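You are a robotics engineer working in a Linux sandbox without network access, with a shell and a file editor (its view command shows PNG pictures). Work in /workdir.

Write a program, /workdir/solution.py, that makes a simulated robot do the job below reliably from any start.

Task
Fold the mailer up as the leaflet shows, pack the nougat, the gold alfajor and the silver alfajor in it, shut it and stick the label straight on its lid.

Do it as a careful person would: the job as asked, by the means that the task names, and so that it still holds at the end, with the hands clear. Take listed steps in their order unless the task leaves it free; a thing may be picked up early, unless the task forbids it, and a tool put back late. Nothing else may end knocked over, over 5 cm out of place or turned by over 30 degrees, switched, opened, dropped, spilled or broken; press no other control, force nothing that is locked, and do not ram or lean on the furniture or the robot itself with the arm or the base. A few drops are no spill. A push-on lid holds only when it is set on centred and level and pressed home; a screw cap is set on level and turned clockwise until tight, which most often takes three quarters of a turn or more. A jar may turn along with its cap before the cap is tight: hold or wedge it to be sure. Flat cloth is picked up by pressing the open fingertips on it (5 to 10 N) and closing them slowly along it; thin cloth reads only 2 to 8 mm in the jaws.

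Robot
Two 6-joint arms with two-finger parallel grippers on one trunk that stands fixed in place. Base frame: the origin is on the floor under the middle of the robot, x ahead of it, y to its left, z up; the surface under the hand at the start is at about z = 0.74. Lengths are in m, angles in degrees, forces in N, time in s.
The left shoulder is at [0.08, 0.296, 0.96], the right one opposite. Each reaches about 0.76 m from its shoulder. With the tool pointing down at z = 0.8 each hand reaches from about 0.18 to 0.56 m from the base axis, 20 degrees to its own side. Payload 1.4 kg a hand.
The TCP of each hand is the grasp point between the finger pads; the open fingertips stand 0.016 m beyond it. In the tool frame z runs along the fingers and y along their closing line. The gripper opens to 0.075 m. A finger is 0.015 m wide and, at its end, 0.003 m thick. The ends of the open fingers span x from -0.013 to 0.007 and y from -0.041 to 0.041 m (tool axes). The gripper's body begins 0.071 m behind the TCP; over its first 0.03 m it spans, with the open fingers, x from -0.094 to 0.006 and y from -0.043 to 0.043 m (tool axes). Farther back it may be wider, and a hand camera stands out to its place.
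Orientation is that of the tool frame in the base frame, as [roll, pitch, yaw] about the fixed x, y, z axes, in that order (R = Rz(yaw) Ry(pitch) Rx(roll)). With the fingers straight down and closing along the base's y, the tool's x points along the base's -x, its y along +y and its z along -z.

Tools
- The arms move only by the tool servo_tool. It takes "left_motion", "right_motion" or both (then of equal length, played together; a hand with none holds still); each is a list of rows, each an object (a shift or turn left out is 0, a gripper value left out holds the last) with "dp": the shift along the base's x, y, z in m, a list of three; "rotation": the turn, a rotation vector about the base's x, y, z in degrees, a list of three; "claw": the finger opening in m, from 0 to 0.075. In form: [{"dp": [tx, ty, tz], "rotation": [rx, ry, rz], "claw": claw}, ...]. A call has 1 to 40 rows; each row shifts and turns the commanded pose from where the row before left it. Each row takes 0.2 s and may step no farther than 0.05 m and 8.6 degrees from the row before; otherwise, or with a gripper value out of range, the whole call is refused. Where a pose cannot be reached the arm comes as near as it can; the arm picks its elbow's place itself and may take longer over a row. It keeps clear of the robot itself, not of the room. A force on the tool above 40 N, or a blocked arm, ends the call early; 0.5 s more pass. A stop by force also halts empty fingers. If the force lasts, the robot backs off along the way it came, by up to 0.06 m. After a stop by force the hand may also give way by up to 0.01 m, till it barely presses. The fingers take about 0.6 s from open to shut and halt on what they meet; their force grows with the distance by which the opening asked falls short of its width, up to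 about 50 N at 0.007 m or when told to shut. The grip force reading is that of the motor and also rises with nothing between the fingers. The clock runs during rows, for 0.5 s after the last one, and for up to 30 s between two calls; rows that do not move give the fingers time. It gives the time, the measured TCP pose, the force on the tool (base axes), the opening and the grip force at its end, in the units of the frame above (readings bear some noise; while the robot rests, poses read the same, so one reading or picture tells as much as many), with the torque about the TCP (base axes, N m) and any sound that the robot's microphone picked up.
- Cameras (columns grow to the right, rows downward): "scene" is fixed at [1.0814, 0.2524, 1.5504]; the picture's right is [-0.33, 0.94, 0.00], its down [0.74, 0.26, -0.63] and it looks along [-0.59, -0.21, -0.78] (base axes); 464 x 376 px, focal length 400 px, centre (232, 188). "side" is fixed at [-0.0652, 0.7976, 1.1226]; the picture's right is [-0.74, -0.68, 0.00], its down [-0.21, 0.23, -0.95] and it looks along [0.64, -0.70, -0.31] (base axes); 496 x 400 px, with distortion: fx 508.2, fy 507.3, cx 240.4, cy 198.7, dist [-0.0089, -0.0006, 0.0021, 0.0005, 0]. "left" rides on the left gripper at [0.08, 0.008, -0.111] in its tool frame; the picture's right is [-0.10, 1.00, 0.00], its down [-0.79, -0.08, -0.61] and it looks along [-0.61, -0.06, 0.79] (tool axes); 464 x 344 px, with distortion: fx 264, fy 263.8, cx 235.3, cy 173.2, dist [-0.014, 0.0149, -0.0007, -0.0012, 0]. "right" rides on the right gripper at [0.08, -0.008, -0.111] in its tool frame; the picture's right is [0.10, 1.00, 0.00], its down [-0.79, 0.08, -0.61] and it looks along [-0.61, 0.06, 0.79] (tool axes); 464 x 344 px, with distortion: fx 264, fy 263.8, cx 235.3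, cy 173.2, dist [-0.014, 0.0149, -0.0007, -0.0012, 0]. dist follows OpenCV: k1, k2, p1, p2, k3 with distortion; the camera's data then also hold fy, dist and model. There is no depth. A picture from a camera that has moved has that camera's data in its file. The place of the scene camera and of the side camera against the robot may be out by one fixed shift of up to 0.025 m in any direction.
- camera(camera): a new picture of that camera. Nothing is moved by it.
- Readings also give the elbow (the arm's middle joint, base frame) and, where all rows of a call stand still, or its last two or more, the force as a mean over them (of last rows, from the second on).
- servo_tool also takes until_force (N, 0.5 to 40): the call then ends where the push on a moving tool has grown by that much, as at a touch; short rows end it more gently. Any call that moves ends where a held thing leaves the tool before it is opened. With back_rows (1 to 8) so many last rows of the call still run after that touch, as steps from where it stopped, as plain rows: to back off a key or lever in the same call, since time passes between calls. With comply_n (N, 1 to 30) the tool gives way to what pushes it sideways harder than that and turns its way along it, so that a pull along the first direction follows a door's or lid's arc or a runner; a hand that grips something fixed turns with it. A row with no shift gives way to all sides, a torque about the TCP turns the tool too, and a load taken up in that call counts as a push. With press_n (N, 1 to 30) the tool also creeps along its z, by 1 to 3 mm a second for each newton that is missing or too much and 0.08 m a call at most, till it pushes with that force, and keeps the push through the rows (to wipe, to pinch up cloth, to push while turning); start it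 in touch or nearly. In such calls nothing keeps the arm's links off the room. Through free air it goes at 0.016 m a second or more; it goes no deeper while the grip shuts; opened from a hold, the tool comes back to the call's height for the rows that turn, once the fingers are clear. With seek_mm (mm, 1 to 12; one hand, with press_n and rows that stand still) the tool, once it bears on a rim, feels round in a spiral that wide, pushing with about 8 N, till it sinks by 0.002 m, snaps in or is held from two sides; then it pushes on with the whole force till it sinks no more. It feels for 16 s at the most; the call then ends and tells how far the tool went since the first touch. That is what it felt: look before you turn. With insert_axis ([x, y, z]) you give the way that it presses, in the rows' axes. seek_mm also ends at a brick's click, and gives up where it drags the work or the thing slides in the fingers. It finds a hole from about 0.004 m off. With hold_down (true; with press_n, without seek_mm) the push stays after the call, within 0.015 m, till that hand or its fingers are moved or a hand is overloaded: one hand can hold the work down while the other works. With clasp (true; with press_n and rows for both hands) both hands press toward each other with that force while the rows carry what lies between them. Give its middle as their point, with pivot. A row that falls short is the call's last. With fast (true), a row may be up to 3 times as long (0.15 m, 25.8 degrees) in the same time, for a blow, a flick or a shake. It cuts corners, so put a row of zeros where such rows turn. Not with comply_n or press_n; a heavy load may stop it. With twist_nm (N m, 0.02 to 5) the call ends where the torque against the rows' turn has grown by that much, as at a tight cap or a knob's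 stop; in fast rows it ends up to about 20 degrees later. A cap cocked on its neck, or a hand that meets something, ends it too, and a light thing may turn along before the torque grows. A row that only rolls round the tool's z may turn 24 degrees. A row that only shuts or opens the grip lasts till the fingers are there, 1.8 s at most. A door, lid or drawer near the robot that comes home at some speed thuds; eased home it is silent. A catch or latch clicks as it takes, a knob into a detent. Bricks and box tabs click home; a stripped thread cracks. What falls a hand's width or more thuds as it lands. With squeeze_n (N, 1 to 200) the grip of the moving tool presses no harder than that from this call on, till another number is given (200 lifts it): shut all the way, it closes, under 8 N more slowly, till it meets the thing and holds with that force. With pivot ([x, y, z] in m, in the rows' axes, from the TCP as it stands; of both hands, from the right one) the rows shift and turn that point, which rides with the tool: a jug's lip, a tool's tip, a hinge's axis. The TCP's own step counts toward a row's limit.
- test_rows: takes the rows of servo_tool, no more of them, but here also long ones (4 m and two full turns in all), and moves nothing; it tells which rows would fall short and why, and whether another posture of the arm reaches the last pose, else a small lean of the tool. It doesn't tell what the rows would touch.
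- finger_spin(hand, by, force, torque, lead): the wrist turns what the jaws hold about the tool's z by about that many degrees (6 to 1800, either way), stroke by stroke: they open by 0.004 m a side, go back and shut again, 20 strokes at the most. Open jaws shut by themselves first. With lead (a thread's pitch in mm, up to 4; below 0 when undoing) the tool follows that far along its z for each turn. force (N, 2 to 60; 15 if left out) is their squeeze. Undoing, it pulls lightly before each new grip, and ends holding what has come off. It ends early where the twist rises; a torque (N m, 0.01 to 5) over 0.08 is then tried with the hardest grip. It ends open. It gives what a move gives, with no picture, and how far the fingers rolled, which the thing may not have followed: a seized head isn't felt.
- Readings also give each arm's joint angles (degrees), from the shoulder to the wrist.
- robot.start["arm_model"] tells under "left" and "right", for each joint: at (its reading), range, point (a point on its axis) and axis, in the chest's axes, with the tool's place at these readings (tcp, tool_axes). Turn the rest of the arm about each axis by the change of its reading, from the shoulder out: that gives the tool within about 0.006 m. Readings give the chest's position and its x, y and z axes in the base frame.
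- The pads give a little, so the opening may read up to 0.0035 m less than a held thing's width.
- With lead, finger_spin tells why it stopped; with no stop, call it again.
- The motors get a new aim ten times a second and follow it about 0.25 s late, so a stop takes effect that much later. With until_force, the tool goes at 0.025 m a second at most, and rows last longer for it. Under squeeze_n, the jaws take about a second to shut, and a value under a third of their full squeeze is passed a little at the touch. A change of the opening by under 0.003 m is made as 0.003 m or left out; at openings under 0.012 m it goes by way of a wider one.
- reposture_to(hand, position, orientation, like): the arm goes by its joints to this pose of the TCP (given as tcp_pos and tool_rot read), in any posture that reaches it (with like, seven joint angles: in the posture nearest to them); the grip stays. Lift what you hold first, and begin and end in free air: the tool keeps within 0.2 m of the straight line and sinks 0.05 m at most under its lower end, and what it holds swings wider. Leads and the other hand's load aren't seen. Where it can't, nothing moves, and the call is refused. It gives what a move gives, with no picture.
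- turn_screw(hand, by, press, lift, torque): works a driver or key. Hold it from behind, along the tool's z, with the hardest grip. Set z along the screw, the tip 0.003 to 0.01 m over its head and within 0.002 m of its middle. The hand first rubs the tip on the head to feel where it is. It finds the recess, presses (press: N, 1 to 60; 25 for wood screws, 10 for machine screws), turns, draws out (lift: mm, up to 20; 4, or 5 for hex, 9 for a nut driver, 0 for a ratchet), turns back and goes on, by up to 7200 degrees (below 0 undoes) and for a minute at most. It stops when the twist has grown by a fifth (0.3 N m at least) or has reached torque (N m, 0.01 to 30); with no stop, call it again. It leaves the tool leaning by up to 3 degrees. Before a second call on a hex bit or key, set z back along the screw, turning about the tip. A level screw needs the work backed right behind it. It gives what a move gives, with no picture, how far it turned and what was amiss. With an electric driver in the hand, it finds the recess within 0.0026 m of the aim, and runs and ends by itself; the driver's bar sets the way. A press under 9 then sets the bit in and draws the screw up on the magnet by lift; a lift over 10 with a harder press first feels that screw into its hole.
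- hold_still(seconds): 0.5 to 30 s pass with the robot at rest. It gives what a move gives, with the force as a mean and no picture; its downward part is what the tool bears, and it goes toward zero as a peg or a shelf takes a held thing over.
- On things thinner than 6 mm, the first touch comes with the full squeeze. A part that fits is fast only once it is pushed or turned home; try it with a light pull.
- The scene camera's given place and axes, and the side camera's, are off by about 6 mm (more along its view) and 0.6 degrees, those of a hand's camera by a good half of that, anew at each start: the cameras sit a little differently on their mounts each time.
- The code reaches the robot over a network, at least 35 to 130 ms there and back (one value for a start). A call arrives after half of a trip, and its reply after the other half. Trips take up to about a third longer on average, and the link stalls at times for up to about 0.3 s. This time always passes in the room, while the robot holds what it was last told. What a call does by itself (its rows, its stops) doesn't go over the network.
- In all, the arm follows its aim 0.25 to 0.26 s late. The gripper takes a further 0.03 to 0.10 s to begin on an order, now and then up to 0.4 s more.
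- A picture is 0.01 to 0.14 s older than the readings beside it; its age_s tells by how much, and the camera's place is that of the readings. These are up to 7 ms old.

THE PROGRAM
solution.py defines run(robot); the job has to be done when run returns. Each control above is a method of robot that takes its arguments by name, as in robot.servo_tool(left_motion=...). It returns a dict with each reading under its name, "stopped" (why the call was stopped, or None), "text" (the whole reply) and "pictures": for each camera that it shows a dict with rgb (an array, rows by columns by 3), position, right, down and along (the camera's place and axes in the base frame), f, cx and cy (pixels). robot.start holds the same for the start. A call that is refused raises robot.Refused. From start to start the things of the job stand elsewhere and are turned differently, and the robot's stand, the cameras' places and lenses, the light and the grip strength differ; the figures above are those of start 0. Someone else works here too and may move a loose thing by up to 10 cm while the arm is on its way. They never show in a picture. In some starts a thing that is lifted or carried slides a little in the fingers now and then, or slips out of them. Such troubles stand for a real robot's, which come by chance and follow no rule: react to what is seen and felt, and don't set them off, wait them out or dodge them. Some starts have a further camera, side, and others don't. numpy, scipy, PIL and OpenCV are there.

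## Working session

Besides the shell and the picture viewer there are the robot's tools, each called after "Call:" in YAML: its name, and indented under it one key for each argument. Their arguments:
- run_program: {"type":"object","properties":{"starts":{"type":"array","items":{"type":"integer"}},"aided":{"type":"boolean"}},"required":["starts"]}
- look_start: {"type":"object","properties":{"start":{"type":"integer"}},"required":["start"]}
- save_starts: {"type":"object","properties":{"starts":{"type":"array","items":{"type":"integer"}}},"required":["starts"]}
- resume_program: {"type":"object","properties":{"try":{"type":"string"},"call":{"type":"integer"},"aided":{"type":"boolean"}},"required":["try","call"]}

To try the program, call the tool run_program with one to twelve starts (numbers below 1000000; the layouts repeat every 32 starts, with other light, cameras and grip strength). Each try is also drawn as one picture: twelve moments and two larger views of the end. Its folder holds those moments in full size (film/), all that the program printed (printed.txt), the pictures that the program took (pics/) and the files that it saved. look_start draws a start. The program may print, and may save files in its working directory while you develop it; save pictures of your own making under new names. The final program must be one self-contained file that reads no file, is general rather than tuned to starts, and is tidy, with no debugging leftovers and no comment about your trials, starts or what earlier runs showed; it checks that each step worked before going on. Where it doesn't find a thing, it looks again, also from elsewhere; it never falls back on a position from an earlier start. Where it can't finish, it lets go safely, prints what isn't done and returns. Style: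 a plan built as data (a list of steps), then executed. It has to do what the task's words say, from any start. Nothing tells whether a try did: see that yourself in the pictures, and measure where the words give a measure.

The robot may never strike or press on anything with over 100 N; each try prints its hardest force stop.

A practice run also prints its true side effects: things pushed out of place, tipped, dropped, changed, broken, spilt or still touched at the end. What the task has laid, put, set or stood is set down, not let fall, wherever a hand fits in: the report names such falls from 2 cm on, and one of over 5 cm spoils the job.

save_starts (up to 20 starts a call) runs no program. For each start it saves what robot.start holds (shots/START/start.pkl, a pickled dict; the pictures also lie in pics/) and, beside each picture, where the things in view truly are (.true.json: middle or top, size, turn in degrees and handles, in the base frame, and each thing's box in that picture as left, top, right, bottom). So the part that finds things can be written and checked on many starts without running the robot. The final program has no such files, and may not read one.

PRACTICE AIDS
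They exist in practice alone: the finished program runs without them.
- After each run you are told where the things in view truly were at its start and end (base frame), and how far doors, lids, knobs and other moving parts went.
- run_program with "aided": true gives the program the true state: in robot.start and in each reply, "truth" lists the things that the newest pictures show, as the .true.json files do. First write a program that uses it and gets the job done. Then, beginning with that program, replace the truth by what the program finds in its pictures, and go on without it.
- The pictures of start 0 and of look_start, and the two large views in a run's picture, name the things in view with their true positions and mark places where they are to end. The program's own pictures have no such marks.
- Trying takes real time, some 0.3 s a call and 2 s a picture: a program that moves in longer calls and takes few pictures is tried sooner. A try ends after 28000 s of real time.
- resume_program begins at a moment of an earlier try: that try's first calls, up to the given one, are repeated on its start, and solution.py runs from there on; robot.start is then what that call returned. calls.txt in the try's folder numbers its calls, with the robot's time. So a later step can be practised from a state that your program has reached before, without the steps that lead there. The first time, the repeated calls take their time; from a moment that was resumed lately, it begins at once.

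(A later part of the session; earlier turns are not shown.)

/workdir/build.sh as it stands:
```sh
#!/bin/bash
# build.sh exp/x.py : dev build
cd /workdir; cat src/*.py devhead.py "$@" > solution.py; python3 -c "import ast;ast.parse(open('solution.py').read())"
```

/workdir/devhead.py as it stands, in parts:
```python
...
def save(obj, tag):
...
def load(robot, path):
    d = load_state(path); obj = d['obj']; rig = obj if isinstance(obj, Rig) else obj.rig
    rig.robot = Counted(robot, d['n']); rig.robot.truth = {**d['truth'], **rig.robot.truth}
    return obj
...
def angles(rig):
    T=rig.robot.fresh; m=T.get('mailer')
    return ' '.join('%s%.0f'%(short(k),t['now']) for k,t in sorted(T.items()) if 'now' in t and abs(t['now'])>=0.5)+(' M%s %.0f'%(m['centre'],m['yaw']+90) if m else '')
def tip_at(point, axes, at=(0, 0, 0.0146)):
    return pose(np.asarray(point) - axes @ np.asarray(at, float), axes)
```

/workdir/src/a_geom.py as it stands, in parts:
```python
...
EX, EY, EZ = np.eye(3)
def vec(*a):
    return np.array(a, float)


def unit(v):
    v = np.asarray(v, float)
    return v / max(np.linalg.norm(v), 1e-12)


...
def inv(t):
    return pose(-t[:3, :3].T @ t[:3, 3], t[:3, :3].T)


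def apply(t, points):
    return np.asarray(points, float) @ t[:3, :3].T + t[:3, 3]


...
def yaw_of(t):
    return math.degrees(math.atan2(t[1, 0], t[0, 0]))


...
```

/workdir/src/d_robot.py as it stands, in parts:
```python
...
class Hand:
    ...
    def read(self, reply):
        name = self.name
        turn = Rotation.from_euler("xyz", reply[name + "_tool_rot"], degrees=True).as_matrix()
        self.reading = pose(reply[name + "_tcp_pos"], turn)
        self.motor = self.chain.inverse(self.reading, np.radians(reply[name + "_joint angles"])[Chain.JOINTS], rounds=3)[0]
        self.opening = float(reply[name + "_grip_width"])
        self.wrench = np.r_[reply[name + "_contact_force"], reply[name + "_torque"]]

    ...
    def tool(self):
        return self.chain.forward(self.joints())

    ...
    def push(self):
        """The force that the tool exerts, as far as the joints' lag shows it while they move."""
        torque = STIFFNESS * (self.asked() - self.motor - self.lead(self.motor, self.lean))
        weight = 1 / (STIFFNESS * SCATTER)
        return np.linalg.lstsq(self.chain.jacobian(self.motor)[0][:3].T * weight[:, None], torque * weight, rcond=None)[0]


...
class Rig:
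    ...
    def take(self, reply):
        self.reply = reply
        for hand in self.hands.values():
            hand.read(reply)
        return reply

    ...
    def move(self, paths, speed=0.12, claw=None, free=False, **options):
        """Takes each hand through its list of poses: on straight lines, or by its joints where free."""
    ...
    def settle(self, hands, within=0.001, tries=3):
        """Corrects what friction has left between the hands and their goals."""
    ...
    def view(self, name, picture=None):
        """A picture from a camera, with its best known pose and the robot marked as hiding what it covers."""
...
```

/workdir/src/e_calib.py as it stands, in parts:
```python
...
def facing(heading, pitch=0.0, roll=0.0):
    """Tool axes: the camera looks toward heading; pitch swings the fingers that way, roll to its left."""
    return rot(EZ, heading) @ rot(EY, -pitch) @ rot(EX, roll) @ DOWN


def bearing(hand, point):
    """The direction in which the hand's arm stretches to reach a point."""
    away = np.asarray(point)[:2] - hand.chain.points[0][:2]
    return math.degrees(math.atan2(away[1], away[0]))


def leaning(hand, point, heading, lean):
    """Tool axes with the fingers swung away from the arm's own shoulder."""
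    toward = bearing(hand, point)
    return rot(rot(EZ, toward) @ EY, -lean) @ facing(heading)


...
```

Call:
resume_program:
  try: "007_start14"
  call: 25
  aided: true

```text
start 14: the program ran to its end; ended at 79 s after 24 calls; force stops 0; side effects: sb box is still touched; picture: runs/008_start14/film.png
truly, at the start (base frame, m): mailer middle [0.456, 0.097, 0.741], turned -85.0 degrees; nougat middle [0.643, 0.29, 0.748], turned -30.0 degrees; mailer inside top [0.46, 0.097, 0.743], turned -85.0 degrees; gold alfajor middle [0.465, -0.243, 0.749], turned -52.0 degrees; silver alfajor middle [0.514, -0.333, 0.749], turned 104.0 degrees; label middle [0.549, -0.16, 0.815], turned -93.0 degrees; mailer front wall middle [0.366, 0.089, 0.741], turned to -0.0 degrees (shut 90.0, open 0.0); mailer left front ear middle [0.358, 0.193, 0.741], turned to -0.0 degrees (shut 90.0, open 0.0); mailer right inner wall middle [0.473, -0.102, 0.741], turned to 0.0 degrees (shut 90.0, open 0.0); mailer left outer wall middle [0.445, 0.216, 0.741], turned to -0.0 degrees (shut 90.0, open 0.0); mailer right front ear middle [0.376, -0.015, 0.741], turned to -0.0 degrees (shut 90.0, open 0.0); mailer right wall top middle [0.469, -0.063, 0.741], turned to 0.0 degrees (shut 90.0, open 0.0); mailer left wall top middle [0.442, 0.256, 0.741], turned to 0.0 degrees (shut 90.0, open 0.0); mailer right outer wall middle [0.466, -0.023, 0.741], turned to -0.0 degrees (shut 90.0, open 0.0); mailer left inner wall middle [0.439, 0.295, 0.741], turned to 0.0 degrees (shut 90.0, open 0.0); label feeder middle [0.59, -0.163, 0.777], turned -93.0 degrees
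truly, at the end (base frame, m): mailer middle [0.459, 0.093, 0.741], turned -85.0 degrees; nougat middle [0.643, 0.29, 0.748], turned -30.0 degrees; mailer inside top [0.463, 0.094, 0.743], turned -85.0 degrees; gold alfajor middle [0.465, -0.243, 0.749], turned -52.0 degrees; silver alfajor middle [0.514, -0.333, 0.749], turned 104.0 degrees; label middle [0.549, -0.16, 0.815], turned -93.0 degrees; mailer right outer wall middle [0.47, -0.026, 0.741], turned to 0.0 degrees (shut 90.0, open 0.0); mailer front wall middle [0.369, 0.085, 0.742], turned to 0.0 degrees (shut 90.0, open 0.0); mailer back wall middle [0.549, 0.102, 0.741], turned to 0.0 degrees (shut 90.0, open 0.0); mailer right front ear middle [0.379, -0.018, 0.742], turned to 0.0 degrees (shut 90.0, open 0.0); mailer right back ear middle [0.557, -0.002, 0.742], turned to 0.0 degrees (shut 90.0, open 0.0); mailer right wall top middle [0.473, -0.066, 0.742], turned to -0.0 degrees (shut 90.0, open 0.0); mailer left wall top middle [0.444, 0.252, 0.742], turned to 0.2 degrees (shut 90.0, open 0.0); mailer left inner wall middle [0.44, 0.291, 0.743], turned to 0.1 degrees (shut 90.0, open 0.0); mailer left outer wall middle [0.448, 0.213, 0.742], turned to 0.4 degrees (shut 90.0, open 0.0); mailer left front ear middle [0.36, 0.189, 0.742], turned to -0.0 degrees (shut 90.0, open 0.0)
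truly, parts that move: mailer front wall turns from 90 (shut) to 0 (open) degrees: -0 at the start, -0 to -0 on the way, 0 at the end; mailer left front ear turns from 90 (shut) to 0 (open) degrees: -0 at the start, -0 to -0 on the way, -0 at the end; mailer right inner wall turns from 90 (shut) to 0 (open) degrees: 0 at the start, 0 to 0 on the way, 0 at the end; mailer left outer wall turns from 90 (shut) to 0 (open) degrees: -0 at the start, -0 to 1 on the way, 0.4 at the end; mailer right front ear turns from 90 (shut) to 0 (open) degrees: -0 at the start, -0 to -0 on the way, 0 at the end; mailer right wall top turns from 90 (shut) to 0 (open) degrees: 0 at the start, 0 to 0 on the way, -0 at the end; mailer left wall top turns from 90 (shut) to 0 (open) degrees: 0 at the start, 0 to 0.2 on the way, 0.2 at the end; mailer right outer wall turns from 90 (shut) to 0 (open) degrees: -0 at the start, -0 to -0 on the way, 0 at the end
hold [  0.5 -30.2   5.3] [ 0.1 -0.3 -7.3]  M[0.457, 0.097, 0.741] 5
touch [  2.7 246.1   2.2] [-0.1 -0.7 -2.7]  M[0.457, 0.097, 0.741] 5
in 0.238 [  0.7 237.6   3.2] [-0.3 -0.2 -0.2]  M[0.457, 0.097, 0.741] 5
in 0.233 [  0.7 234.7   2.4] [ 0.  -0.4 -0.5]  M[0.457, 0.097, 0.741] 5
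in 0.228 [  1.4 232.2   3.1] [ 0.1 -1.2 -1.2]  M[0.457, 0.097, 0.741] 5
in 0.222 [  1.9 229.7   3. ] [-0.2 -2.3 -2.3]  M[0.458, 0.095, 0.741] 5
arc 2 [  1.9 228.5   6.1] [-0.3 -1.7 -1.3] Lo1 M[0.459, 0.094, 0.741] 5
arc 5 [  2.3 223.6  16.1] [-0.3 -0.9 -0.9]  M[0.459, 0.093, 0.741] 5
arc 10 [  1.4 220.9  27.5] [-0.2 -0.5 -0.5]  M[0.459, 0.093, 0.741] 5
arc 15 [  0.6 217.5  39.1] [-0.3 -0.3 -0.2]  M[0.459, 0.093, 0.741] 5
arc 20 [  0.5 214.6  50.8] [-0.1 -0.5 -0.5]  M[0.459, 0.093, 0.741] 5
arc 30 [ -0.1 203.6  71.7] [-0.1 -0.2 -0.1]  M[0.459, 0.093, 0.741] 5
arc 40 [  0.6 190.4  89.7] [0.  0.1 0.6]  M[0.459, 0.093, 0.741] 5
arc 50 [  0.7 172.4 108.6] [0.1 0.1 0.6]  M[0.459, 0.093, 0.741] 5
== saved a call 49 sim 79 real 91
```

```bash
cd /workdir && cat mont.py up.py; ls runs/008_start14/pics | grep png; python3 - <<'E'
import cv2,glob
fs=sorted(glob.glob('/workdir/runs/008_start14/pics/*.png'))
L=[f for f in fs if 'left' in f][-2]; S=[f for f in fs if 'side' in f][-2]
a=cv2.imread(L)[::-1,::-1]; b=cv2.imread(S)
import numpy as np
a=cv2.resize(a,None,fx=400/344*1.4,fy=400/344*1.4,interpolation=cv2.INTER_CUBIC); b=cv2.resize(b,None,fx=1.4,fy=1.4,interpolation=cv2.INTER_CUBIC)
cv2.imwrite('/workdir/v/a.png',np.hstack([a[:560],b[:560]]))
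E
```

```text
import sys
from PIL import Image, ImageDraw
# mont.py out cols scale files...
out,cols,s=sys.argv[1],int(sys.argv[2]),float(sys.argv[3]); fs=sys.argv[4:]
ims=[Image.open(f).convert('RGB') for f in fs]
ims=[i.rotate(180) if f.endswith(('_left.png','_right.png')) else i for i,f in zip(ims,fs)]
w=int(max(i.width for i in ims)*s); h=int(max(i.height for i in ims)*s)
W=Image.new('RGB',(w*cols,h*((len(ims)+cols-1)//cols)))
for k,i in enumerate(ims):
    j=i.resize((int(i.width*s),int(i.height*s)),Image.BICUBIC); ImageDraw.Draw(j).text((3,3),fs[k].split('/')[-1],fill=(255,255,0))
    W.paste(j,(w*(k%cols),h*(k//cols)))
W.save(out)
import sys
from PIL import Image
# up.py in out scale [l t r b]
im=Image.open(sys.argv[1]).convert('RGB'); s=float(sys.argv[3])
if len(sys.argv)>4: im=im.crop(tuple(map(int,sys.argv[4:8])))
im.resize((int(im.width*s),int(im.height*s)),Image.BICUBIC).save(sys.argv[2])
033_side.png
048_left.png
049_side.png
060_left.png
061_side.png
062_scene.png
```

View /workdir/v/a.png

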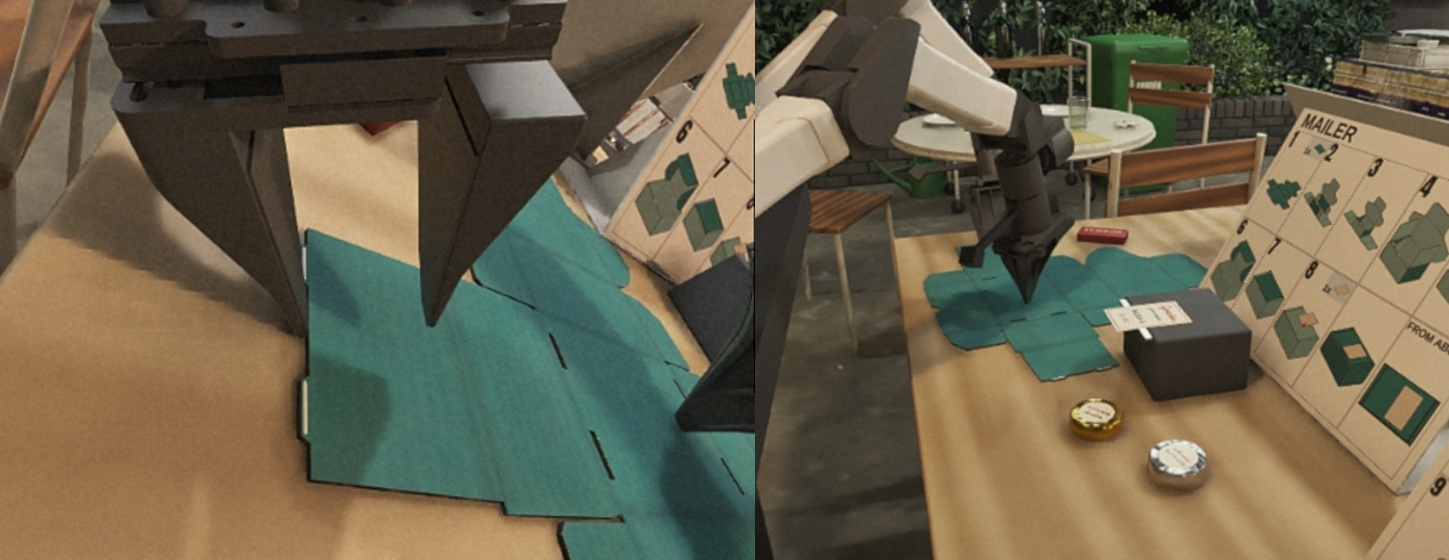

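```bash
cd /workdir && cat > exp/p2.py <<'E'
def run(robot):
    rig=load(robot,'/workdir/runs/007_start14/state_cal.pkl'); M=rig.mailer; L,R=rig.left,rig.right; F=M.frame; yaw=yaw_of(F)
    P=lambda u,v,w=0: apply(F,(u,v,w)); V=F[:3,1]
    def log(tag,h,at): print(tag,(apply(inv(F),apply(h.tool(),at))*1000).round(1),h.push().round(1),angles(rig))
    ax=leaning(R,P(0,-0.03),bearing(R,P(0,-0.03)),15)
    rig.move({R:tip_at(P(0,-0.03,0.05),ax)},0.25,{R:0},free=True)
    rig.move({R:tip_at(P(0,-0.03,0.006),ax)},0.06); rig.settle([R]); hold=tip_at(P(0,-0.03,0.002),ax)
    for name,w,roll,at,N in (('pad',0.075,-8,vec(0,0.0375,0.0146),4),('outer',0,10,vec(0,-0.003,0.0146),4),('pad35',0.04,-35,vec(0,0.02,0.0146),4)):
        print('--',name); al=facing(yaw,0,roll)
        rig.move({R:hold},0.03,force={R:vec(0,0,-10)})
        rig.move({L:tip_at(P(0,0.245,0.04),al,at)},0.25,{L:w},free=True)
        rig.move({L:tip_at(P(0,0.245,0.006),al,at)},0.06); rig.settle([L])
        rig.move({L:tip_at(P(0,0.245,-0.002),al,at)},0.02,force={L:vec(0,0,-1)}); log('touch',L,at)
        z=apply(inv(F),apply(L.tool(),at))[2]
        rig.move({L:tip_at(P(0,0.2335,z-0.001),al,at)},0.02); log('in',L,at)
        fo={L:-V*N,R:V*N+vec(0,0,-10)}
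        rig.move({L:tip_at(P(0,0.2335,z-0.001),al,at),R:hold},0.02,force=fo,rest=3); log('push',L,at)
        r=0.2335-0.0833
        for a in (2,5,10,20,30):
            rig.move({L:tip_at(P(0,0.0833+r*math.cos(math.radians(a)),z+r*math.sin(math.radians(a))),al,at),R:hold},0.03,force=fo); log('arc %d'%a,L,at)
            if abs(rig.robot.fresh['mailer left outer wall']['now'])<0.7 and a>2: break
        else:
            rig.view('left'); rig.view('side')
        p=apply(L.tool(),at)
        rig.move({L:tip_at(p+V*0.05+EZ*0.0,al,at),R:hold},0.05,force={R:vec(0,0,-10)}); log('released',L,at)
        if rig.robot.fresh['mailer left outer wall']['now']>2: break
    save(rig,'a')
E
./build.sh exp/p2.py
```

```text
(no output)
```

Call:
resume_program:
  try: "007_start14"
  call: 25
  aided: true

```text
start 14: the program ran to its end; ended at 101 s after 37 calls; force stops 0; side effects: sb box is still touched; picture: runs/009_start14/film.png
truly, at the start (base frame, m): mailer middle [0.456, 0.097, 0.741], turned -85.0 degrees; nougat middle [0.643, 0.29, 0.748], turned -30.0 degrees; mailer inside top [0.46, 0.097, 0.743], turned -85.0 degrees; gold alfajor middle [0.465, -0.243, 0.749], turned -52.0 degrees; silver alfajor middle [0.514, -0.333, 0.749], turned 104.0 degrees; label middle [0.549, -0.16, 0.815], turned -93.0 degrees; mailer front wall middle [0.366, 0.089, 0.741], turned to -0.0 degrees (shut 90.0, open 0.0); mailer left front ear middle [0.358, 0.193, 0.741], turned to -0.0 degrees (shut 90.0, open 0.0); mailer right inner wall middle [0.473, -0.102, 0.741], turned to 0.0 degrees (shut 90.0, open 0.0); mailer left outer wall middle [0.445, 0.216, 0.741], turned to -0.0 degrees (shut 90.0, open 0.0); mailer right front ear middle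 [0.376, -0.015, 0.741], turned to -0.0 degrees (shut 90.0, open 0.0); mailer right wall top middle [0.469, -0.063, 0.741], turned to 0.0 degrees (shut 90.0, open 0.0); mailer left wall top middle [0.442, 0.256, 0.741], turned to 0.0 degrees (shut 90.0, open 0.0); mailer right outer wall middle [0.466, -0.023, 0.741], turned to -0.0 degrees (shut 90.0, open 0.0); mailer left inner wall middle [0.439, 0.295, 0.741], turned to 0.0 degrees (shut 90.0, open 0.0); label feeder middle [0.59, -0.163, 0.777], turned -93.0 degrees
truly, at the end (base frame, m): mailer middle [0.457, 0.097, 0.741], turned -85.0 degrees; nougat middle [0.643, 0.29, 0.748], turned -30.0 degrees; mailer inside top [0.461, 0.098, 0.743], turned -85.0 degrees; gold alfajor middle [0.465, -0.243, 0.749], turned -52.0 degrees; silver alfajor middle [0.514, -0.333, 0.749], turned 104.0 degrees; label middle [0.549, -0.16, 0.815], turned -93.0 degrees; mailer right outer wall middle [0.467, -0.022, 0.741], turned to 0.0 degrees (shut 90.0, open 0.0); mailer front wall middle [0.367, 0.09, 0.741], turned to 0.0 degrees (shut 90.0, open 0.0); mailer back wall middle [0.547, 0.105, 0.741], turned to 0.0 degrees (shut 90.0, open 0.0); mailer left inner wall middle [0.44, 0.296, 0.745], turned to -0.3 degrees (shut 90.0, open 0.0); mailer right front ear middle [0.377, -0.014, 0.742], turned to 0.0 degrees (shut 90.0, open 0.0); mailer right back ear middle [0.554, 0.001, 0.742], turned to 0.0 degrees (shut 90.0, open 0.0); mailer right wall top middle [0.47, -0.062, 0.742], turned to -0.0 degrees (shut 90.0, open 0.0); mailer left wall top middle [0.443, 0.257, 0.744], turned to -0.8 degrees (shut 90.0, open 0.0); mailer left outer wall middle [0.446, 0.217, 0.743], turned to 2.2 degrees (shut 90.0, open 0.0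); mailer left front ear middle [0.359, 0.193, 0.742], turned to 0.0 degrees (shut 90.0, open 0.0)
truly, parts that move: mailer front wall turns from 90 (shut) to 0 (open) degrees: -0 at the start, -0 to -0 on the way, 0 at the end; mailer left front ear turns from 90 (shut) to 0 (open) degrees: -0 at the start, -0 to -0 on the way, 0 at the end; mailer right inner wall turns from 90 (shut) to 0 (open) degrees: 0 at the start, 0 to 0 on the way, -0 at the end; mailer left outer wall turns from 90 (shut) to 0 (open) degrees: -0 at the start, -0 to 18.3 on the way, 2.2 at the end; mailer right front ear turns from 90 (shut) to 0 (open) degrees: -0 at the start, -0 to -0 on the way, 0 at the end; mailer right wall top turns from 90 (shut) to 0 (open) degrees: 0 at the start, 0 to 0 on the way, -0 at the end; mailer left wall top turns from 90 (shut) to 0 (open) degrees: 0 at the start, -0.8 to 12.6 on the way, -0.8 at the end; mailer right outer wall turns from 90 (shut) to 0 (open) degrees: -0 at the start, -0 to -0 on the way, 0 at the end
-- pad
touch [ -1.7 244.8   1.4] [ 0.1 -0.2 -2.8]  M[0.457, 0.097, 0.741] 5
in [ -1.  236.    1.4] [ 0.1 -0.4 -0.6]  M[0.457, 0.097, 0.741] 5
push [ -0.8 231.5   1.5] [ 0.4 -3.6 -0.6]  M[0.457, 0.097, 0.741] 5
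arc 2 [ -0.6 230.8   5.2] [ 0.2 -3.3  0.6] Lo1 M[0.457, 0.097, 0.741] 5
arc 5 [ -0.9 230.5  13.7] [ 0.3 -3.4  0.2] Li2 Lo3 Lt2 M[0.457, 0.097, 0.741] 5
arc 10 [ -0.5 228.7  26.6] [ 0.1 -3.5  0.2] Li5 Lo5 Lt5 M[0.457, 0.097, 0.741] 5
arc 20 [ -0.1 220.3  54.2] [ 0.1 -3.5 -0.6] Li9 Lo11 Lt10 M[0.457, 0.097, 0.741] 5
arc 30 [  0.8 199.1  76.3] [-0.  -1.4  0.5] Li-1 Lo1 Lt-1 M[0.457, 0.097, 0.741] 5
released [  0.3 249.2  75.6] [-0.   0.2  0.1] Li-1 Lo1 Lt-1 M[0.457, 0.097, 0.741] 5
-- outer
touch [  1.3 244.6   0.9] [-0.1  0.3 -2.4] Li-1 Lo1 Lt-1 M[0.457, 0.097, 0.741] 5
in [  0.5 236.4   1.2] [-0.  -0.6 -0.5] Li-1 Lo1 Lt-1 M[0.457, 0.097, 0.741] 5
push [  0.5 231.4   0.9] [ 0.2 -3.8 -0.9] Li-1 Lo1 Lt-1 M[0.457, 0.097, 0.741] 5
arc 2 [  0.6 230.3   6.7] [ 0.2 -3.5 -0.8] Li1 Lo1 Lt1 M[0.457, 0.097, 0.741] 5
arc 5 [  0.9 229.1  13.2] [ 0.2 -3.4  0.1] Li2 Lo2 Lt2 M[0.457, 0.097, 0.741] 5
arc 10 [  0.6 227.3  26. ] [ 0.1 -3.1  0.3] Li3 Lo6 Lt4 M[0.457, 0.097, 0.741] 5
arc 20 [  1.  220.   51.9] [ 0.2 -3.1 -0.1] Li9 Lo11 Lt10 M[0.457, 0.097, 0.741] 5
arc 30 [  0.9 208.   75.1] [-0.3 -3.  -0.4] Li12 Lo18 Lt13 M[0.457, 0.097, 0.741] 5
released [ -0.8 258.7  74.4] [-0.3  0.  -0. ] Lo2 Lt-1 M[0.457, 0.097, 0.741] 5
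== saved a call 62 sim 101 real 76
```

```bash
cd /workdir
cat > exp/p3.py <<'E'
def run(robot):
    rig=load(robot,'/workdir/runs/007_start14/state_cal.pkl'); M=rig.mailer; L,R=rig.left,rig.right; F=M.frame; yaw=yaw_of(F)
    P=lambda u,v,w=0: apply(F,(u,v,w)); U,V=F[:3,0],F[:3,1]
    def log(tag,h,at): print(tag,(apply(inv(F),apply(h.tool(),at))*1000).round(1),h.push().round(1),angles(rig))
    ax=facing(yaw+90,30); ar=vec(0.007,0,0.0146)
    rig.move({R:tip_at(P(0.03,-0.06,0.05),ax,ar)},0.25,{R:0},free=True)
    rig.move({R:tip_at(P(0.03,-0.06,0.006),ax,ar)},0.06); rig.settle([R]); hold=tip_at(P(0.03,-0.06,0.002),ax,ar)
    rig.move({R:hold},0.03,force={R:vec(0,0,-10)})
    al=facing(yaw-90,20,-10); at=vec(0.007,0.003,0.0146); v=0.04
    print('face normal', al@unit((0,1,0.16)), U)
    r=0.0727
    def arc(a,dr=0): return tip_at(P(-0.054-(r+dr)*math.cos(math.radians(a)),v,-0.0015+(r+dr)*math.sin(math.radians(a))),al,at)
    rig.move({L:tip_at(P(-0.14,v,0.04),al,at)},0.25,{L:0},free=True)
    rig.move({L:tip_at(P(-0.137,v,0.006),al,at)},0.06); rig.settle([L])
    rig.move({L:tip_at(P(-0.137,v,-0.002),al,at)},0.02,force={L:vec(0,0,-1)}); log('touch',L,at)
    rig.move({L:arc(0)},0.02); log('in',L,at)
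    fo={L:U*4,R:-U*4+vec(0,0,-10)}
    rig.move({L:arc(0),R:hold},0.02,force=fo,rest=3); log('push',L,at)
    for a in (5,15,30,45):
        rig.move({L:arc(a),R:hold},0.03,force={L:U*4*(1-a/70),R:-U*4*(1-a/70)+vec(0,0,-10)}); log('arc %d'%a,L,at)
    rig.view('left'); rig.view('side')
    fo={R:vec(0,0,-10)}
    rig.move({L:arc(45,0.03),R:hold},0.05,force=fo); log('released',L,at)
    def push(a,rr=0.06): return tip_at(P(-0.054-rr*math.cos(math.radians(a))-0.0015*math.sin(math.radians(a)),v,rr*math.sin(math.radians(a))),al,at)
    rig.move({L:[arc(0,0.03),push(8,0.085),push(8)]},0.05); log('under',L,at)
    for top in (70,90,110,135,150):
        rig.move({L:[push(a) for a in range(max(20,top-60),top+1,10 if top<100 else 5)]},0.05); log('to %d'%top,L,at)
        if top==90:
            rig.take(rig.robot.hold_still(seconds=10)); log('held',L,at)
        if top==135: rig.view('side')
        rig.move({L:[push(a) for a in range(top,max(20,top-60)-1,-10)]},0.05); log('  back',L,at)
        if top==90:
            rig.take(rig.robot.hold_still(seconds=10)); log('rested',L,at)
    rig.take(rig.robot.hold_still(seconds=20)); log('rested',L,at)
    save(rig,'a')
E
./build.sh exp/p3.py
```

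```text
(no output)
```

Call:
resume_program:
  try: "007_start14"
  call: 25
  aided: true

```text
start 14: the program ran to its end; ended at 161 s after 34 calls; force stops 0; side effects: sb box is still touched; picture: runs/010_start14/film.png
truly, at the start (base frame, m): mailer middle [0.456, 0.097, 0.741], turned -85.0 degrees; nougat middle [0.643, 0.29, 0.748], turned -30.0 degrees; mailer inside top [0.46, 0.097, 0.743], turned -85.0 degrees; gold alfajor middle [0.465, -0.243, 0.749], turned -52.0 degrees; silver alfajor middle [0.514, -0.333, 0.749], turned 104.0 degrees; label middle [0.549, -0.16, 0.815], turned -93.0 degrees; mailer front wall middle [0.366, 0.089, 0.741], turned to -0.0 degrees (shut 90.0, open 0.0); mailer left front ear middle [0.358, 0.193, 0.741], turned to -0.0 degrees (shut 90.0, open 0.0); mailer right inner wall middle [0.473, -0.102, 0.741], turned to 0.0 degrees (shut 90.0, open 0.0); mailer left outer wall middle [0.445, 0.216, 0.741], turned to -0.0 degrees (shut 90.0, open 0.0); mailer right front ear middle [0.376, -0.015, 0.741], turned to -0.0 degrees (shut 90.0, open 0.0); mailer right wall top middle [0.469, -0.063, 0.741], turned to 0.0 degrees (shut 90.0, open 0.0); mailer left wall top middle [0.442, 0.256, 0.741], turned to 0.0 degrees (shut 90.0, open 0.0); mailer right outer wall middle [0.466, -0.023, 0.741], turned to -0.0 degrees (shut 90.0, open 0.0); mailer left inner wall middle [0.439, 0.295, 0.741], turned to 0.0 degrees (shut 90.0, open 0.0); label feeder middle [0.59, -0.163, 0.777], turned -93.0 degrees
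truly, at the end (base frame, m): mailer middle [0.458, 0.097, 0.741], turned -86.0 degrees; nougat middle [0.643, 0.29, 0.748], turned -30.0 degrees; mailer inside top [0.462, 0.098, 0.743], turned -86.0 degrees; gold alfajor middle [0.465, -0.243, 0.749], turned -52.0 degrees; silver alfajor middle [0.514, -0.333, 0.749], turned 104.0 degrees; label middle [0.549, -0.16, 0.815], turned -93.0 degrees; mailer right outer wall middle [0.467, -0.022, 0.742], turned to 0.0 degrees (shut 90.0, open 0.0); mailer right back ear middle [0.555, 0.0, 0.742], turned to 0.0 degrees (shut 90.0, open 0.0); mailer front wall middle [0.368, 0.091, 0.742], turned to 0.7 degrees (shut 90.0, open 0.0); mailer back wall middle [0.549, 0.104, 0.741], turned to 0.0 degrees (shut 90.0, open 0.0); mailer right wall top middle [0.47, -0.062, 0.742], turned to -0.0 degrees (shut 90.0, open 0.0); mailer left front ear middle [0.362, 0.195, 0.742], turned to -0.0 degrees (shut 90.0, open 0.0); mailer left outer wall middle [0.45, 0.217, 0.742], turned to -0.0 degrees (shut 90.0, open 0.0); mailer right front ear middle [0.377, -0.013, 0.742], turned to 0.0 degrees (shut 90.0, open 0.0); mailer right inner wall middle [0.473, -0.101, 0.742], turned to -0.0 degrees (shut 90.0, open 0.0); mailer left wall top middle [0.447, 0.257, 0.742], turned to -0.0 degrees (shut 90.0, open 0.0)
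truly, parts that move: mailer front wall turns from 90 (shut) to 0 (open) degrees: -0 at the start, -0 to 0.7 on the way, 0.7 at the end; mailer left front ear turns from 90 (shut) to 0 (open) degrees: -0 at the start, -0 to -0 on the way, -0 at the end; mailer right inner wall turns from 90 (shut) to 0 (open) degrees: 0 at the start, 0 to 0 on the way, -0 at the end; mailer left outer wall turns from 90 (shut) to 0 (open) degrees: -0 at the start, -0 to -0 on the way, -0 at the end; mailer right front ear turns from 90 (shut) to 0 (open) degrees: -0 at the start, -0 to -0 on the way, 0 at the end; mailer right wall top turns from 90 (shut) to 0 (open) degrees: 0 at the start, 0 to 0 on the way, -0 at the end; mailer left wall top turns from 90 (shut) to 0 (open) degrees: 0 at the start, 0 to 0 on the way, -0 at the end; mailer right outer wall turns from 90 (shut) to 0 (open) degrees: -0 at the start, -0 to -0 on the way, 0 at the end
face normal [ 0.9516 -0.005  -0.3073] [0.9937 0.1124 0.    ]
touch [-139.6   41.5    0.3] [ 0.4 -0.5 -3. ]  M[0.456, 0.097, 0.741] 5
in [-138.1   41.9    0.1] [ 1.4  0.1 -1.6]  M[0.456, 0.097, 0.741] 5
push [-135.6   43.     0.3] [ 5.2  0.  -1.8]  M[0.456, 0.097, 0.741] 5
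arc 5 [-125.    43.4    1.7] [3.2 0.1 2. ]  M[0.457, 0.097, 0.741] 4
arc 15 [-104.3   32.5   22.4] [ 1.2  0.3 -2. ] f1 M[0.458, 0.097, 0.741] 4
arc 30 [-100.1   34.1   37.6] [ 0.1  0.5 -0.8] f1 M[0.458, 0.097, 0.741] 4
arc 45 [-96.   37.3  52.1] [ 0.2  0.1 -0.7] f1 M[0.458, 0.097, 0.741] 4
released [-126.1   41.4   70.5] [-0.2 -0.1  0. ] f1 M[0.458, 0.097, 0.741] 4
under [-114.6   41.1    8.1] [-0.3 -0.2 -0.3] f1 M[0.458, 0.097, 0.741] 4
to 70 [-76.5  40.6  57.1] [-0.2 -0.  -0.5] f1 M[0.458, 0.097, 0.741] 4
  back [-111.3   40.6   20.5] [-0.1  0.1 -0.3] f1 M[0.458, 0.097, 0.741] 4
to 90 [-55.5  40.7  59.5] [-0.1  0.   0.3] f1 M[0.458, 0.097, 0.741] 4
held [-54.5  40.6  59.7] [-0.1  0.1  0.2] f1 M[0.458, 0.097, 0.741] 4
  back [-105.5   41.2   30.9] [ 0.  -0.2 -0.7] f1 M[0.458, 0.097, 0.741] 4
rested [-107.2   41.7   29.8] [ 0.1 -0.1 -0. ] f1 M[0.458, 0.097, 0.741] 4
to 110 [-35.1  41.8  56.1] [-0.1 -0.2  0.1] f1 M[0.458, 0.097, 0.741] 4
  back [-93.8  41.1  45.7] [ 0.  -0.1 -0.1] f1 M[0.458, 0.097, 0.741] 4
to 135 [-15.7  41.   46.8] [ 0.2 -0.  -2.3] f1 M[0.458, 0.097, 0.741] 4
  back [-70.6  41.1  56.2] [-0. -0.  1.] f1 M[0.458, 0.097, 0.741] 4
to 150 [-12.8  40.8  45.9] [ 1.1 -0.4 -6.8] f1 M[0.458, 0.097, 0.741] 4
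  back [-54.7  40.9  58.1] [0.2 0.  1.2] f1 M[0.458, 0.097, 0.741] 4
rested [-56.   40.7  58.5] [0.2 0.1 0.8] f1 M[0.458, 0.097, 0.741] 4
== saved a call 59 sim 161 real 129
```

```bash
cd /workdir && python3 - <<'E'
s=open('exp/p3.py').read()
s=s.replace("al=facing(yaw-90,20,-10)","al=facing(yaw-90,15,10)")
s=s.replace("    rig.move({L:arc(0)},0.02); log('in',L,at)\n","    z0=apply(inv(F),apply(L.tool(),at))[2]\n    rig.move({L:tip_at(P(-0.137,v,z0+0.003),al,at)},0.02);rig.move({L:tip_at(P(-0.133,v,z0+0.0007),al,at)},0.02); log('hover',L,at)\n    rig.move({L:arc(0)},0.02); log('in',L,at)\n")
s=s.replace("v,-0.0015+(r+dr)","v,z0+(r+dr)").replace("    r=0.0727\n","    r=0.0727; z0=0\n")
s=s.replace("    rig.view('left'); rig.view('side')\n","    if rig.robot.fresh['mailer front wall']['now']<10: return\n")
s=s.replace("P(0.03,-0.06,","P(0.04,-0.07,").replace("facing(yaw+90,30)","facing(yaw+90,40)").replace("v=0.04","v=0.055")
open('exp/p3.py','w').write(s)
E
./build.sh exp/p3.py
```

```text
(no output)
```

Call:
resume_program:
  try: "007_start14"
  call: 25
  aided: true

```text
start 14: the program ran to its end; ended at 81 s after 17 calls; force stops 0; side effects: sb box is still touched; picture: runs/011_start14/film.png
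truly, at the start (base frame, m): mailer middle [0.456, 0.097, 0.741], turned -85.0 degrees; nougat middle [0.643, 0.29, 0.748], turned -30.0 degrees; mailer inside top [0.46, 0.097, 0.743], turned -85.0 degrees; gold alfajor middle [0.465, -0.243, 0.749], turned -52.0 degrees; silver alfajor middle [0.514, -0.333, 0.749], turned 104.0 degrees; label middle [0.549, -0.16, 0.815], turned -93.0 degrees; mailer front wall middle [0.366, 0.089, 0.741], turned to -0.0 degrees (shut 90.0, open 0.0); mailer left front ear middle [0.358, 0.193, 0.741], turned to -0.0 degrees (shut 90.0, open 0.0); mailer right inner wall middle [0.473, -0.102, 0.741], turned to 0.0 degrees (shut 90.0, open 0.0); mailer left outer wall middle [0.445, 0.216, 0.741], turned to -0.0 degrees (shut 90.0, open 0.0); mailer right front ear middle [0.376, -0.015, 0.741], turned to -0.0 degrees (shut 90.0, open 0.0); mailer right wall top middle [0.469, -0.063, 0.741], turned to 0.0 degrees (shut 90.0, open 0.0); mailer left wall top middle [0.442, 0.256, 0.741], turned to 0.0 degrees (shut 90.0, open 0.0); mailer right outer wall middle [0.466, -0.023, 0.741], turned to -0.0 degrees (shut 90.0, open 0.0); mailer left inner wall middle [0.439, 0.295, 0.741], turned to 0.0 degrees (shut 90.0, open 0.0); label feeder middle [0.59, -0.163, 0.777], turned -93.0 degrees
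truly, at the end (base frame, m): mailer middle [0.458, 0.098, 0.741], turned -87.0 degrees; nougat middle [0.643, 0.29, 0.748], turned -30.0 degrees; mailer inside top [0.462, 0.099, 0.743], turned -87.0 degrees; gold alfajor middle [0.465, -0.243, 0.749], turned -52.0 degrees; silver alfajor middle [0.514, -0.333, 0.749], turned 104.0 degrees; label middle [0.548, -0.161, 0.815], turned -69.0 degrees; mailer right outer wall middle [0.464, -0.021, 0.742], turned to 0.1 degrees (shut 90.0, open 0.0); mailer right back ear middle [0.552, -0.001, 0.742], turned to 0.1 degrees (shut 90.0, open 0.0); mailer front wall middle [0.368, 0.094, 0.742], turned to -0.0 degrees (shut 90.0, open 0.0); mailer right wall top middle [0.466, -0.061, 0.742], turned to -0.0 degrees (shut 90.0, open 0.0); mailer left front ear middle [0.364, 0.198, 0.742], turned to -0.0 degrees (shut 90.0, open 0.0); mailer back wall middle [0.549, 0.103, 0.741], turned to 0.0 degrees (shut 90.0, open 0.0); mailer right inner wall middle [0.468, -0.1, 0.742], turned to -0.0 degrees (shut 90.0, open 0.0); mailer right front ear middle [0.374, -0.01, 0.742], turned to 0.0 degrees (shut 90.0, open 0.0); mailer right lid wing middle [0.642, 0.009, 0.742], turned to 0.0 degrees (shut 90.0, open 0.0); mailer left outer wall middle [0.452, 0.218, 0.742], turned to 0.0 degrees (shut 90.0, open 0.0)
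truly, parts that move: mailer front wall turns from 90 (shut) to 0 (open) degrees: -0 at the start, -0 to -0 on the way, -0 at the end; mailer left front ear turns from 90 (shut) to 0 (open) degrees: -0 at the start, -0 to -0 on the way, -0 at the end; mailer right inner wall turns from 90 (shut) to 0 (open) degrees: 0 at the start, 0 to 0 on the way, -0 at the end; mailer left outer wall turns from 90 (shut) to 0 (open) degrees: -0 at the start, -0 to -0 on the way, 0 at the end; mailer right front ear turns from 90 (shut) to 0 (open) degrees: -0 at the start, -0 to -0 on the way, 0 at the end; mailer right wall top turns from 90 (shut) to 0 (open) degrees: 0 at the start, 0 to 0 on the way, -0 at the end; mailer left wall top turns from 90 (shut) to 0 (open) degrees: 0 at the start, 0 to 0 on the way, 0 at the end; mailer right outer wall turns from 90 (shut) to 0 (open) degrees: -0 at the start, -0 to 0.1 on the way, 0.1 at the end
face normal [0.9931 0.1164 0.0153] [0.9937 0.1124 0.    ]
touch [-139.    57.1    1.5] [ 2.3 -0.8 -7.3]  M[0.456, 0.097, 0.741] 5
hover [-133.6   55.2    2.6] [ 0.2 -0.1 -1.2]  M[0.456, 0.097, 0.741] 5
in [-131.7   55.7    1.7] [ 1.4 -0.2 -3.4]  M[0.456, 0.097, 0.741] 5
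push [-102.7   40.    11.4] [0.5 1.5 1.7]  M[0.458, 0.099, 0.741] 3
arc 5 [-105.2   42.5   15.7] [0.1 1.5 1.7]  M[0.458, 0.099, 0.741] 3
arc 15 [-105.8   43.2   27.6] [0.3 1.2 0.4]  M[0.458, 0.098, 0.741] 3
arc 30 [-103.6   49.    42.4] [0.1 0.5 0.6]  M[0.458, 0.098, 0.741] 3
arc 45 [-96.3  52.   55.5] [-0.1 -0.   0. ]  M[0.458, 0.098, 0.741] 3
```

```bash
cd /workdir && cat > exp/p3.py <<'E'
def run(robot):
    rig=load(robot,'/workdir/runs/007_start14/state_cal.pkl'); M=rig.mailer; L,R=rig.left,rig.right; F=M.frame; yaw=yaw_of(F)
    P=lambda u,v,w=0: apply(F,(u,v,w)); U,V=F[:3,0],F[:3,1]
    loc=lambda h,at: apply(inv(F),apply(h.tool(),at))
    def log(tag,h,at): print(tag,(loc(h,at)*1000).round(1),h.push().round(1),angles(rig))
    ax=facing(yaw+30,10,20); ar=vec(0.007,0,0.016)
    rig.move({R:tip_at(P(0.03,-0.06,0.05),ax,ar)},0.25,{R:0},free=True)
    rig.move({R:tip_at(P(0.03,-0.06,0.006),ax,ar)},0.06); rig.settle([R]); hold=tip_at(P(0.03,-0.06,0.002),ax,ar)
    rig.move({R:hold},0.03,force={R:vec(0,0,-10)})
    al=facing(yaw-90,20,10); at=vec(0.007,0.003,0.016); v=0.055
    r=0.0727
    def arc(a,dr=0): return tip_at(P(-0.054-(r+dr)*math.cos(math.radians(a)),v,z0+(r+dr)*math.sin(math.radians(a))),al,at)
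    rig.move({L:tip_at(P(-0.135,v,0.04),al,at)},0.25,{L:0},free=True)
    rig.move({L:tip_at(P(-0.135,v,0.006),al,at)},0.06); rig.settle([L])
    rig.move({L:tip_at(P(-0.135,v,-0.003),al,at)},0.015); log('touch',L,at)
    z0=loc(L,at)[2]; dz=0.0007
    for k in range(6):
        rig.move({L:tip_at(P(-0.1264+0.008,v,z0+dz),al,at)},0.015); log('in',L,at); s=loc(L,at)[0]+0.1264
        if s<-0.004: dz+=0.0007
        elif s>0.004: dz-=0.001; rig.move({L:tip_at(P(-0.135,v,z0+dz+0.001),al,at)},0.03)
        else: break
    fo={L:U*4,R:-U*4+vec(0,0,-10)}
    rig.move({L:arc(0),R:hold},0.02,force=fo,rest=3); log('push',L,at)
    for a in (5,15,30,45):
        rig.move({L:arc(a),R:hold},0.03,force={L:U*4*(1-a/70),R:-U*4*(1-a/70)+vec(0,0,-10)}); log('arc %d'%a,L,at)
    if rig.robot.fresh['mailer front wall']['now']<10: return
    fo={R:vec(0,0,-10)}
    rig.move({L:arc(45,0.03),R:hold},0.05,force=fo); log('released',L,at)
    def push(a,rr=0.06): return tip_at(P(-0.054-rr*math.cos(math.radians(a))-0.0015*math.sin(math.radians(a)),v,rr*math.sin(math.radians(a))),al,at)
    rig.move({L:[arc(5,0.03),push(5,0.085),push(8)]},0.05); log('under',L,at)
    for top in (70,90,110,135,150):
        rig.move({L:[push(a) for a in range(max(20,top-60),top+1,10 if top<100 else 5)]},0.05); log('to %d'%top,L,at)
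        if top==90:
            rig.take(rig.robot.hold_still(seconds=10)); log('held',L,at)
        if top==135: rig.view('side')
        rig.move({L:[push(a) for a in range(top,max(20,top-60)-1,-10)]},0.05); log('  back',L,at)
        if top==90:
            rig.take(rig.robot.hold_still(seconds=10)); log('rested',L,at)
    rig.take(rig.robot.hold_still(seconds=20)); log('rested',L,at)
    save(rig,'a')
E
./build.sh exp/p3.py
```

```text
(no output)
```

Call:
resume_program:
  try: "007_start14"
  call: 25
  aided: true

```text
start 14: the program ran to its end; ended at 89 s after 20 calls; force stops 0; side effects: sb box is still touched; picture: runs/012_start14/film.png
truly, at the start (base frame, m): mailer middle [0.456, 0.097, 0.741], turned -85.0 degrees; nougat middle [0.643, 0.29, 0.748], turned -30.0 degrees; mailer inside top [0.46, 0.097, 0.743], turned -85.0 degrees; gold alfajor middle [0.465, -0.243, 0.749], turned -52.0 degrees; silver alfajor middle [0.514, -0.333, 0.749], turned 104.0 degrees; label middle [0.549, -0.16, 0.815], turned -93.0 degrees; mailer front wall middle [0.366, 0.089, 0.741], turned to -0.0 degrees (shut 90.0, open 0.0); mailer left front ear middle [0.358, 0.193, 0.741], turned to -0.0 degrees (shut 90.0, open 0.0); mailer right inner wall middle [0.473, -0.102, 0.741], turned to 0.0 degrees (shut 90.0, open 0.0); mailer left outer wall middle [0.445, 0.216, 0.741], turned to -0.0 degrees (shut 90.0, open 0.0); mailer right front ear middle [0.376, -0.015, 0.741], turned to -0.0 degrees (shut 90.0, open 0.0); mailer right wall top middle [0.469, -0.063, 0.741], turned to 0.0 degrees (shut 90.0, open 0.0); mailer left wall top middle [0.442, 0.256, 0.741], turned to 0.0 degrees (shut 90.0, open 0.0); mailer right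 outer wall middle [0.466, -0.023, 0.741], turned to -0.0 degrees (shut 90.0, open 0.0); mailer left inner wall middle [0.439, 0.295, 0.741], turned to 0.0 degrees (shut 90.0, open 0.0); label feeder middle [0.59, -0.163, 0.777], turned -93.0 degrees
truly, at the end (base frame, m): mailer middle [0.461, 0.099, 0.741], turned -90.0 degrees; nougat middle [0.643, 0.29, 0.748], turned -30.0 degrees; mailer inside top [0.465, 0.099, 0.743], turned -90.0 degrees; gold alfajor middle [0.465, -0.243, 0.749], turned -52.0 degrees; silver alfajor middle [0.514, -0.333, 0.749], turned 104.0 degrees; label middle [0.549, -0.16, 0.815], turned -93.0 degrees; mailer right outer wall middle [0.461, -0.021, 0.742], turned to 0.0 degrees (shut 90.0, open 0.0); mailer right back ear middle [0.55, -0.005, 0.742], turned to 0.0 degrees (shut 90.0, open 0.0); mailer front wall middle [0.371, 0.099, 0.742], turned to 0.0 degrees (shut 90.0, open 0.0); mailer right wall top middle [0.461, -0.06, 0.742], turned to -0.0 degrees (shut 90.0, open 0.0); mailer left front ear middle [0.372, 0.203, 0.742], turned to 0.0 degrees (shut 90.0, open 0.0); mailer back wall middle [0.552, 0.099, 0.741], turned to 0.0 degrees (shut 90.0, open 0.0); mailer right front ear middle [0.372, -0.005, 0.742], turned to 0.0 degrees (shut 90.0, open 0.0); mailer right inner wall middle [0.461, -0.1, 0.742], turned to -0.0 degrees (shut 90.0, open 0.0); mailer left outer wall middle [0.461, 0.219, 0.742], turned to -0.0 degrees (shut 90.0, open 0.0); mailer right lid wing middle [0.64, 0.0, 0.742], turned to 0.0 degrees (shut 90.0, open 0.0)
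truly, parts that move: mailer front wall turns from 90 (shut) to 0 (open) degrees: -0 at the start, -0 to -0 on the way, 0 at the end; mailer left front ear turns from 90 (shut) to 0 (open) degrees: -0 at the start, -0 to -0 on the way, 0 at the end; mailer right inner wall turns from 90 (shut) to 0 (open) degrees: 0 at the start, 0 to 0 on the way, -0 at the end; mailer left outer wall turns from 90 (shut) to 0 (open) degrees: -0 at the start, -0 to -0 on the way, -0 at the end; mailer right front ear turns from 90 (shut) to 0 (open) degrees: -0 at the start, -0 to 0.1 on the way, 0 at the end; mailer right wall top turns from 90 (shut) to 0 (open) degrees: 0 at the start, 0 to 0 on the way, -0 at the end; mailer left wall top turns from 90 (shut) to 0 (open) degrees: 0 at the start, 0 to 0 on the way, 0 at the end; mailer right outer wall turns from 90 (shut) to 0 (open) degrees: -0 at the start, -0 to -0 on the way, 0 at the end
miss right 0.0201 [33. 78. 21. 68. 70. -2.]
miss right 0.0169 [33. 82. 21. 64. 70. -2.]
miss right 0.0168 [33. 83. 21. 63. 70. -2.]
touch [-136.    55.6   -0.1] [ 2.1 -1.1 -5.7]  M[0.456, 0.097, 0.741] 5
in [-133.9   56.5   -0.4] [ 3.7 -0.1 -5.8]  M[0.456, 0.097, 0.741] 5
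in [-134.7   57.    -0.6] [ 3.7  0.  -4.5]  M[0.456, 0.097, 0.741] 5
in [-134.7   56.9   -0.4] [ 3.4  0.2 -3.8]  M[0.456, 0.097, 0.741] 5
in [-134.6   57.    -0.4] [ 3.1  0.3 -2.7]  M[0.456, 0.097, 0.741] 5
in [-127.4   56.5    0.3] [1.  0.6 0.6]  M[0.456, 0.097, 0.741] 5
miss right 0.0168 [33. 83. 21. 63. 70. -2.]
push [-98.3  45.6  12.5] [ 0.7 -0.1 -1.5]  M[0.461, 0.1, 0.741] 0
miss right 0.0168 [33. 83. 21. 63. 70. -2.]
arc 5 [-101.6   47.7   16.3] [ 0.2  0.  -0.3]  M[0.461, 0.1, 0.741] 0
miss right 0.0168 [33. 83. 21. 63. 70. -2.]
arc 15 [-103.5   48.8   27.7] [ 0.5 -0.2 -1.6]  M[0.461, 0.099, 0.741] 0
miss right 0.0168 [33. 83. 21. 63. 70. -2.]
arc 30 [-102.2   51.3   40.7] [-0.6  0.2  1.1]  M[0.461, 0.099, 0.741] 0
miss right 0.0168 [33. 83. 21. 63. 70. -2.]
arc 45 [-96.1  52.8  52.8] [-1.1  0.4  1.8]  M[0.461, 0.099, 0.741] 0
```

```bash
cd /workdir && cat > exp/p4.py <<'E'
def run(robot):
    rig=load(robot,'/workdir/runs/007_start14/state_cal.pkl'); M=rig.mailer; L,R=rig.left,rig.right; F=M.frame; yaw=yaw_of(F)
    P=lambda u,v,w=0: apply(F,(u,v,w)); V=F[:3,1]
    def log(tag,h,at): print(tag,(apply(inv(F),apply(h.tool(),at))*1000).round(1),h.push().round(1),angles(rig))
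    ax=leaning(R,P(0,-0.07),bearing(R,P(0,-0.07)),30); ar=vec(0.007,0,0.016)
    rig.move({R:tip_at(P(0,-0.07,0.05),ax,ar)},0.25,{R:0},free=True)
    rig.move({R:tip_at(P(0,-0.07,0.006),ax,ar)},0.06); rig.settle([R]); hold=tip_at(P(0,-0.07,0.002),ax,ar)
    w,roll,at,N=0,10,vec(0,-0.003,0.0146),4
    al=facing(yaw,0,roll)
    rig.move({R:hold},0.03,force={R:vec(0,0,-10)})
    rig.move({L:tip_at(P(0,0.245,0.04),al,at)},0.25,{L:w},free=True)
    rig.move({L:tip_at(P(0,0.245,0.006),al,at)},0.06); rig.settle([L])
    rig.move({L:tip_at(P(0,0.245,-0.002),al,at)},0.02,force={L:vec(0,0,-1)}); log('touch',L,at)
    z=apply(inv(F),apply(L.tool(),at))[2]
    rig.move({L:tip_at(P(0,0.229,z-0.0005),al,at)},0.02); log('in',L,at)
    fo={L:-V*N,R:V*N+vec(0,0,-10)}
    rig.move({L:tip_at(P(0,0.2335,z-0.001),al,at),R:hold},0.02,force=fo,rest=3); log('push',L,at)
    r=0.2335-0.0833
    def arc(a,r): return tip_at(P(0,0.0833+r*math.cos(math.radians(a)),z+r*math.sin(math.radians(a))),al,at)
    for a in (5,20,35,50,65):
        k=min(1,(70-a)/50); fo={L:-V*N*k,R:V*N*k+vec(0,0,-10)}
        rig.move({L:arc(a,r*(1-0.0008*a)),R:hold},0.04,force=fo); log('arc %d'%a,L,at)
    if rig.robot.fresh['mailer left outer wall']['now']<10: return
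    rig.move({L:arc(65,r+0.03),R:hold},0.05,force={R:vec(0,0,-10)}); log('released',L,at)
    al=facing(yaw,0,-45)
    rig.move({L:[arc(30,r+0.04),arc(3,r+0.02)]},0.1); rig.move({L:arc(5,0.11)},0.05); log('under',L,at); save(rig,'under')
    for top in (70,90,110,130,150):
        rig.move({L:[arc(a,float(np.interp(a,[15,50],[0.10,0.06]))) for a in range(max(20,top-60),top+1,10)]},0.07); log('to %d'%top,L,at)
        if top==90:
            rig.take(rig.robot.hold_still(seconds=10)); log('held',L,at)
        if top==130: rig.view('side')
        rig.move({L:[arc(a,float(np.interp(a,[15,50],[0.10,0.06]))) for a in range(top,max(20,top-60)-1,-10)]},0.07); log('  back',L,at)
        if top==90:
            rig.take(rig.robot.hold_still(seconds=10)); log('rested',L,at)
    rig.take(rig.robot.hold_still(seconds=20)); log('rested',L,at)
    save(rig,'a')
E
./build.sh exp/p4.py
```

```text
(no output)
```

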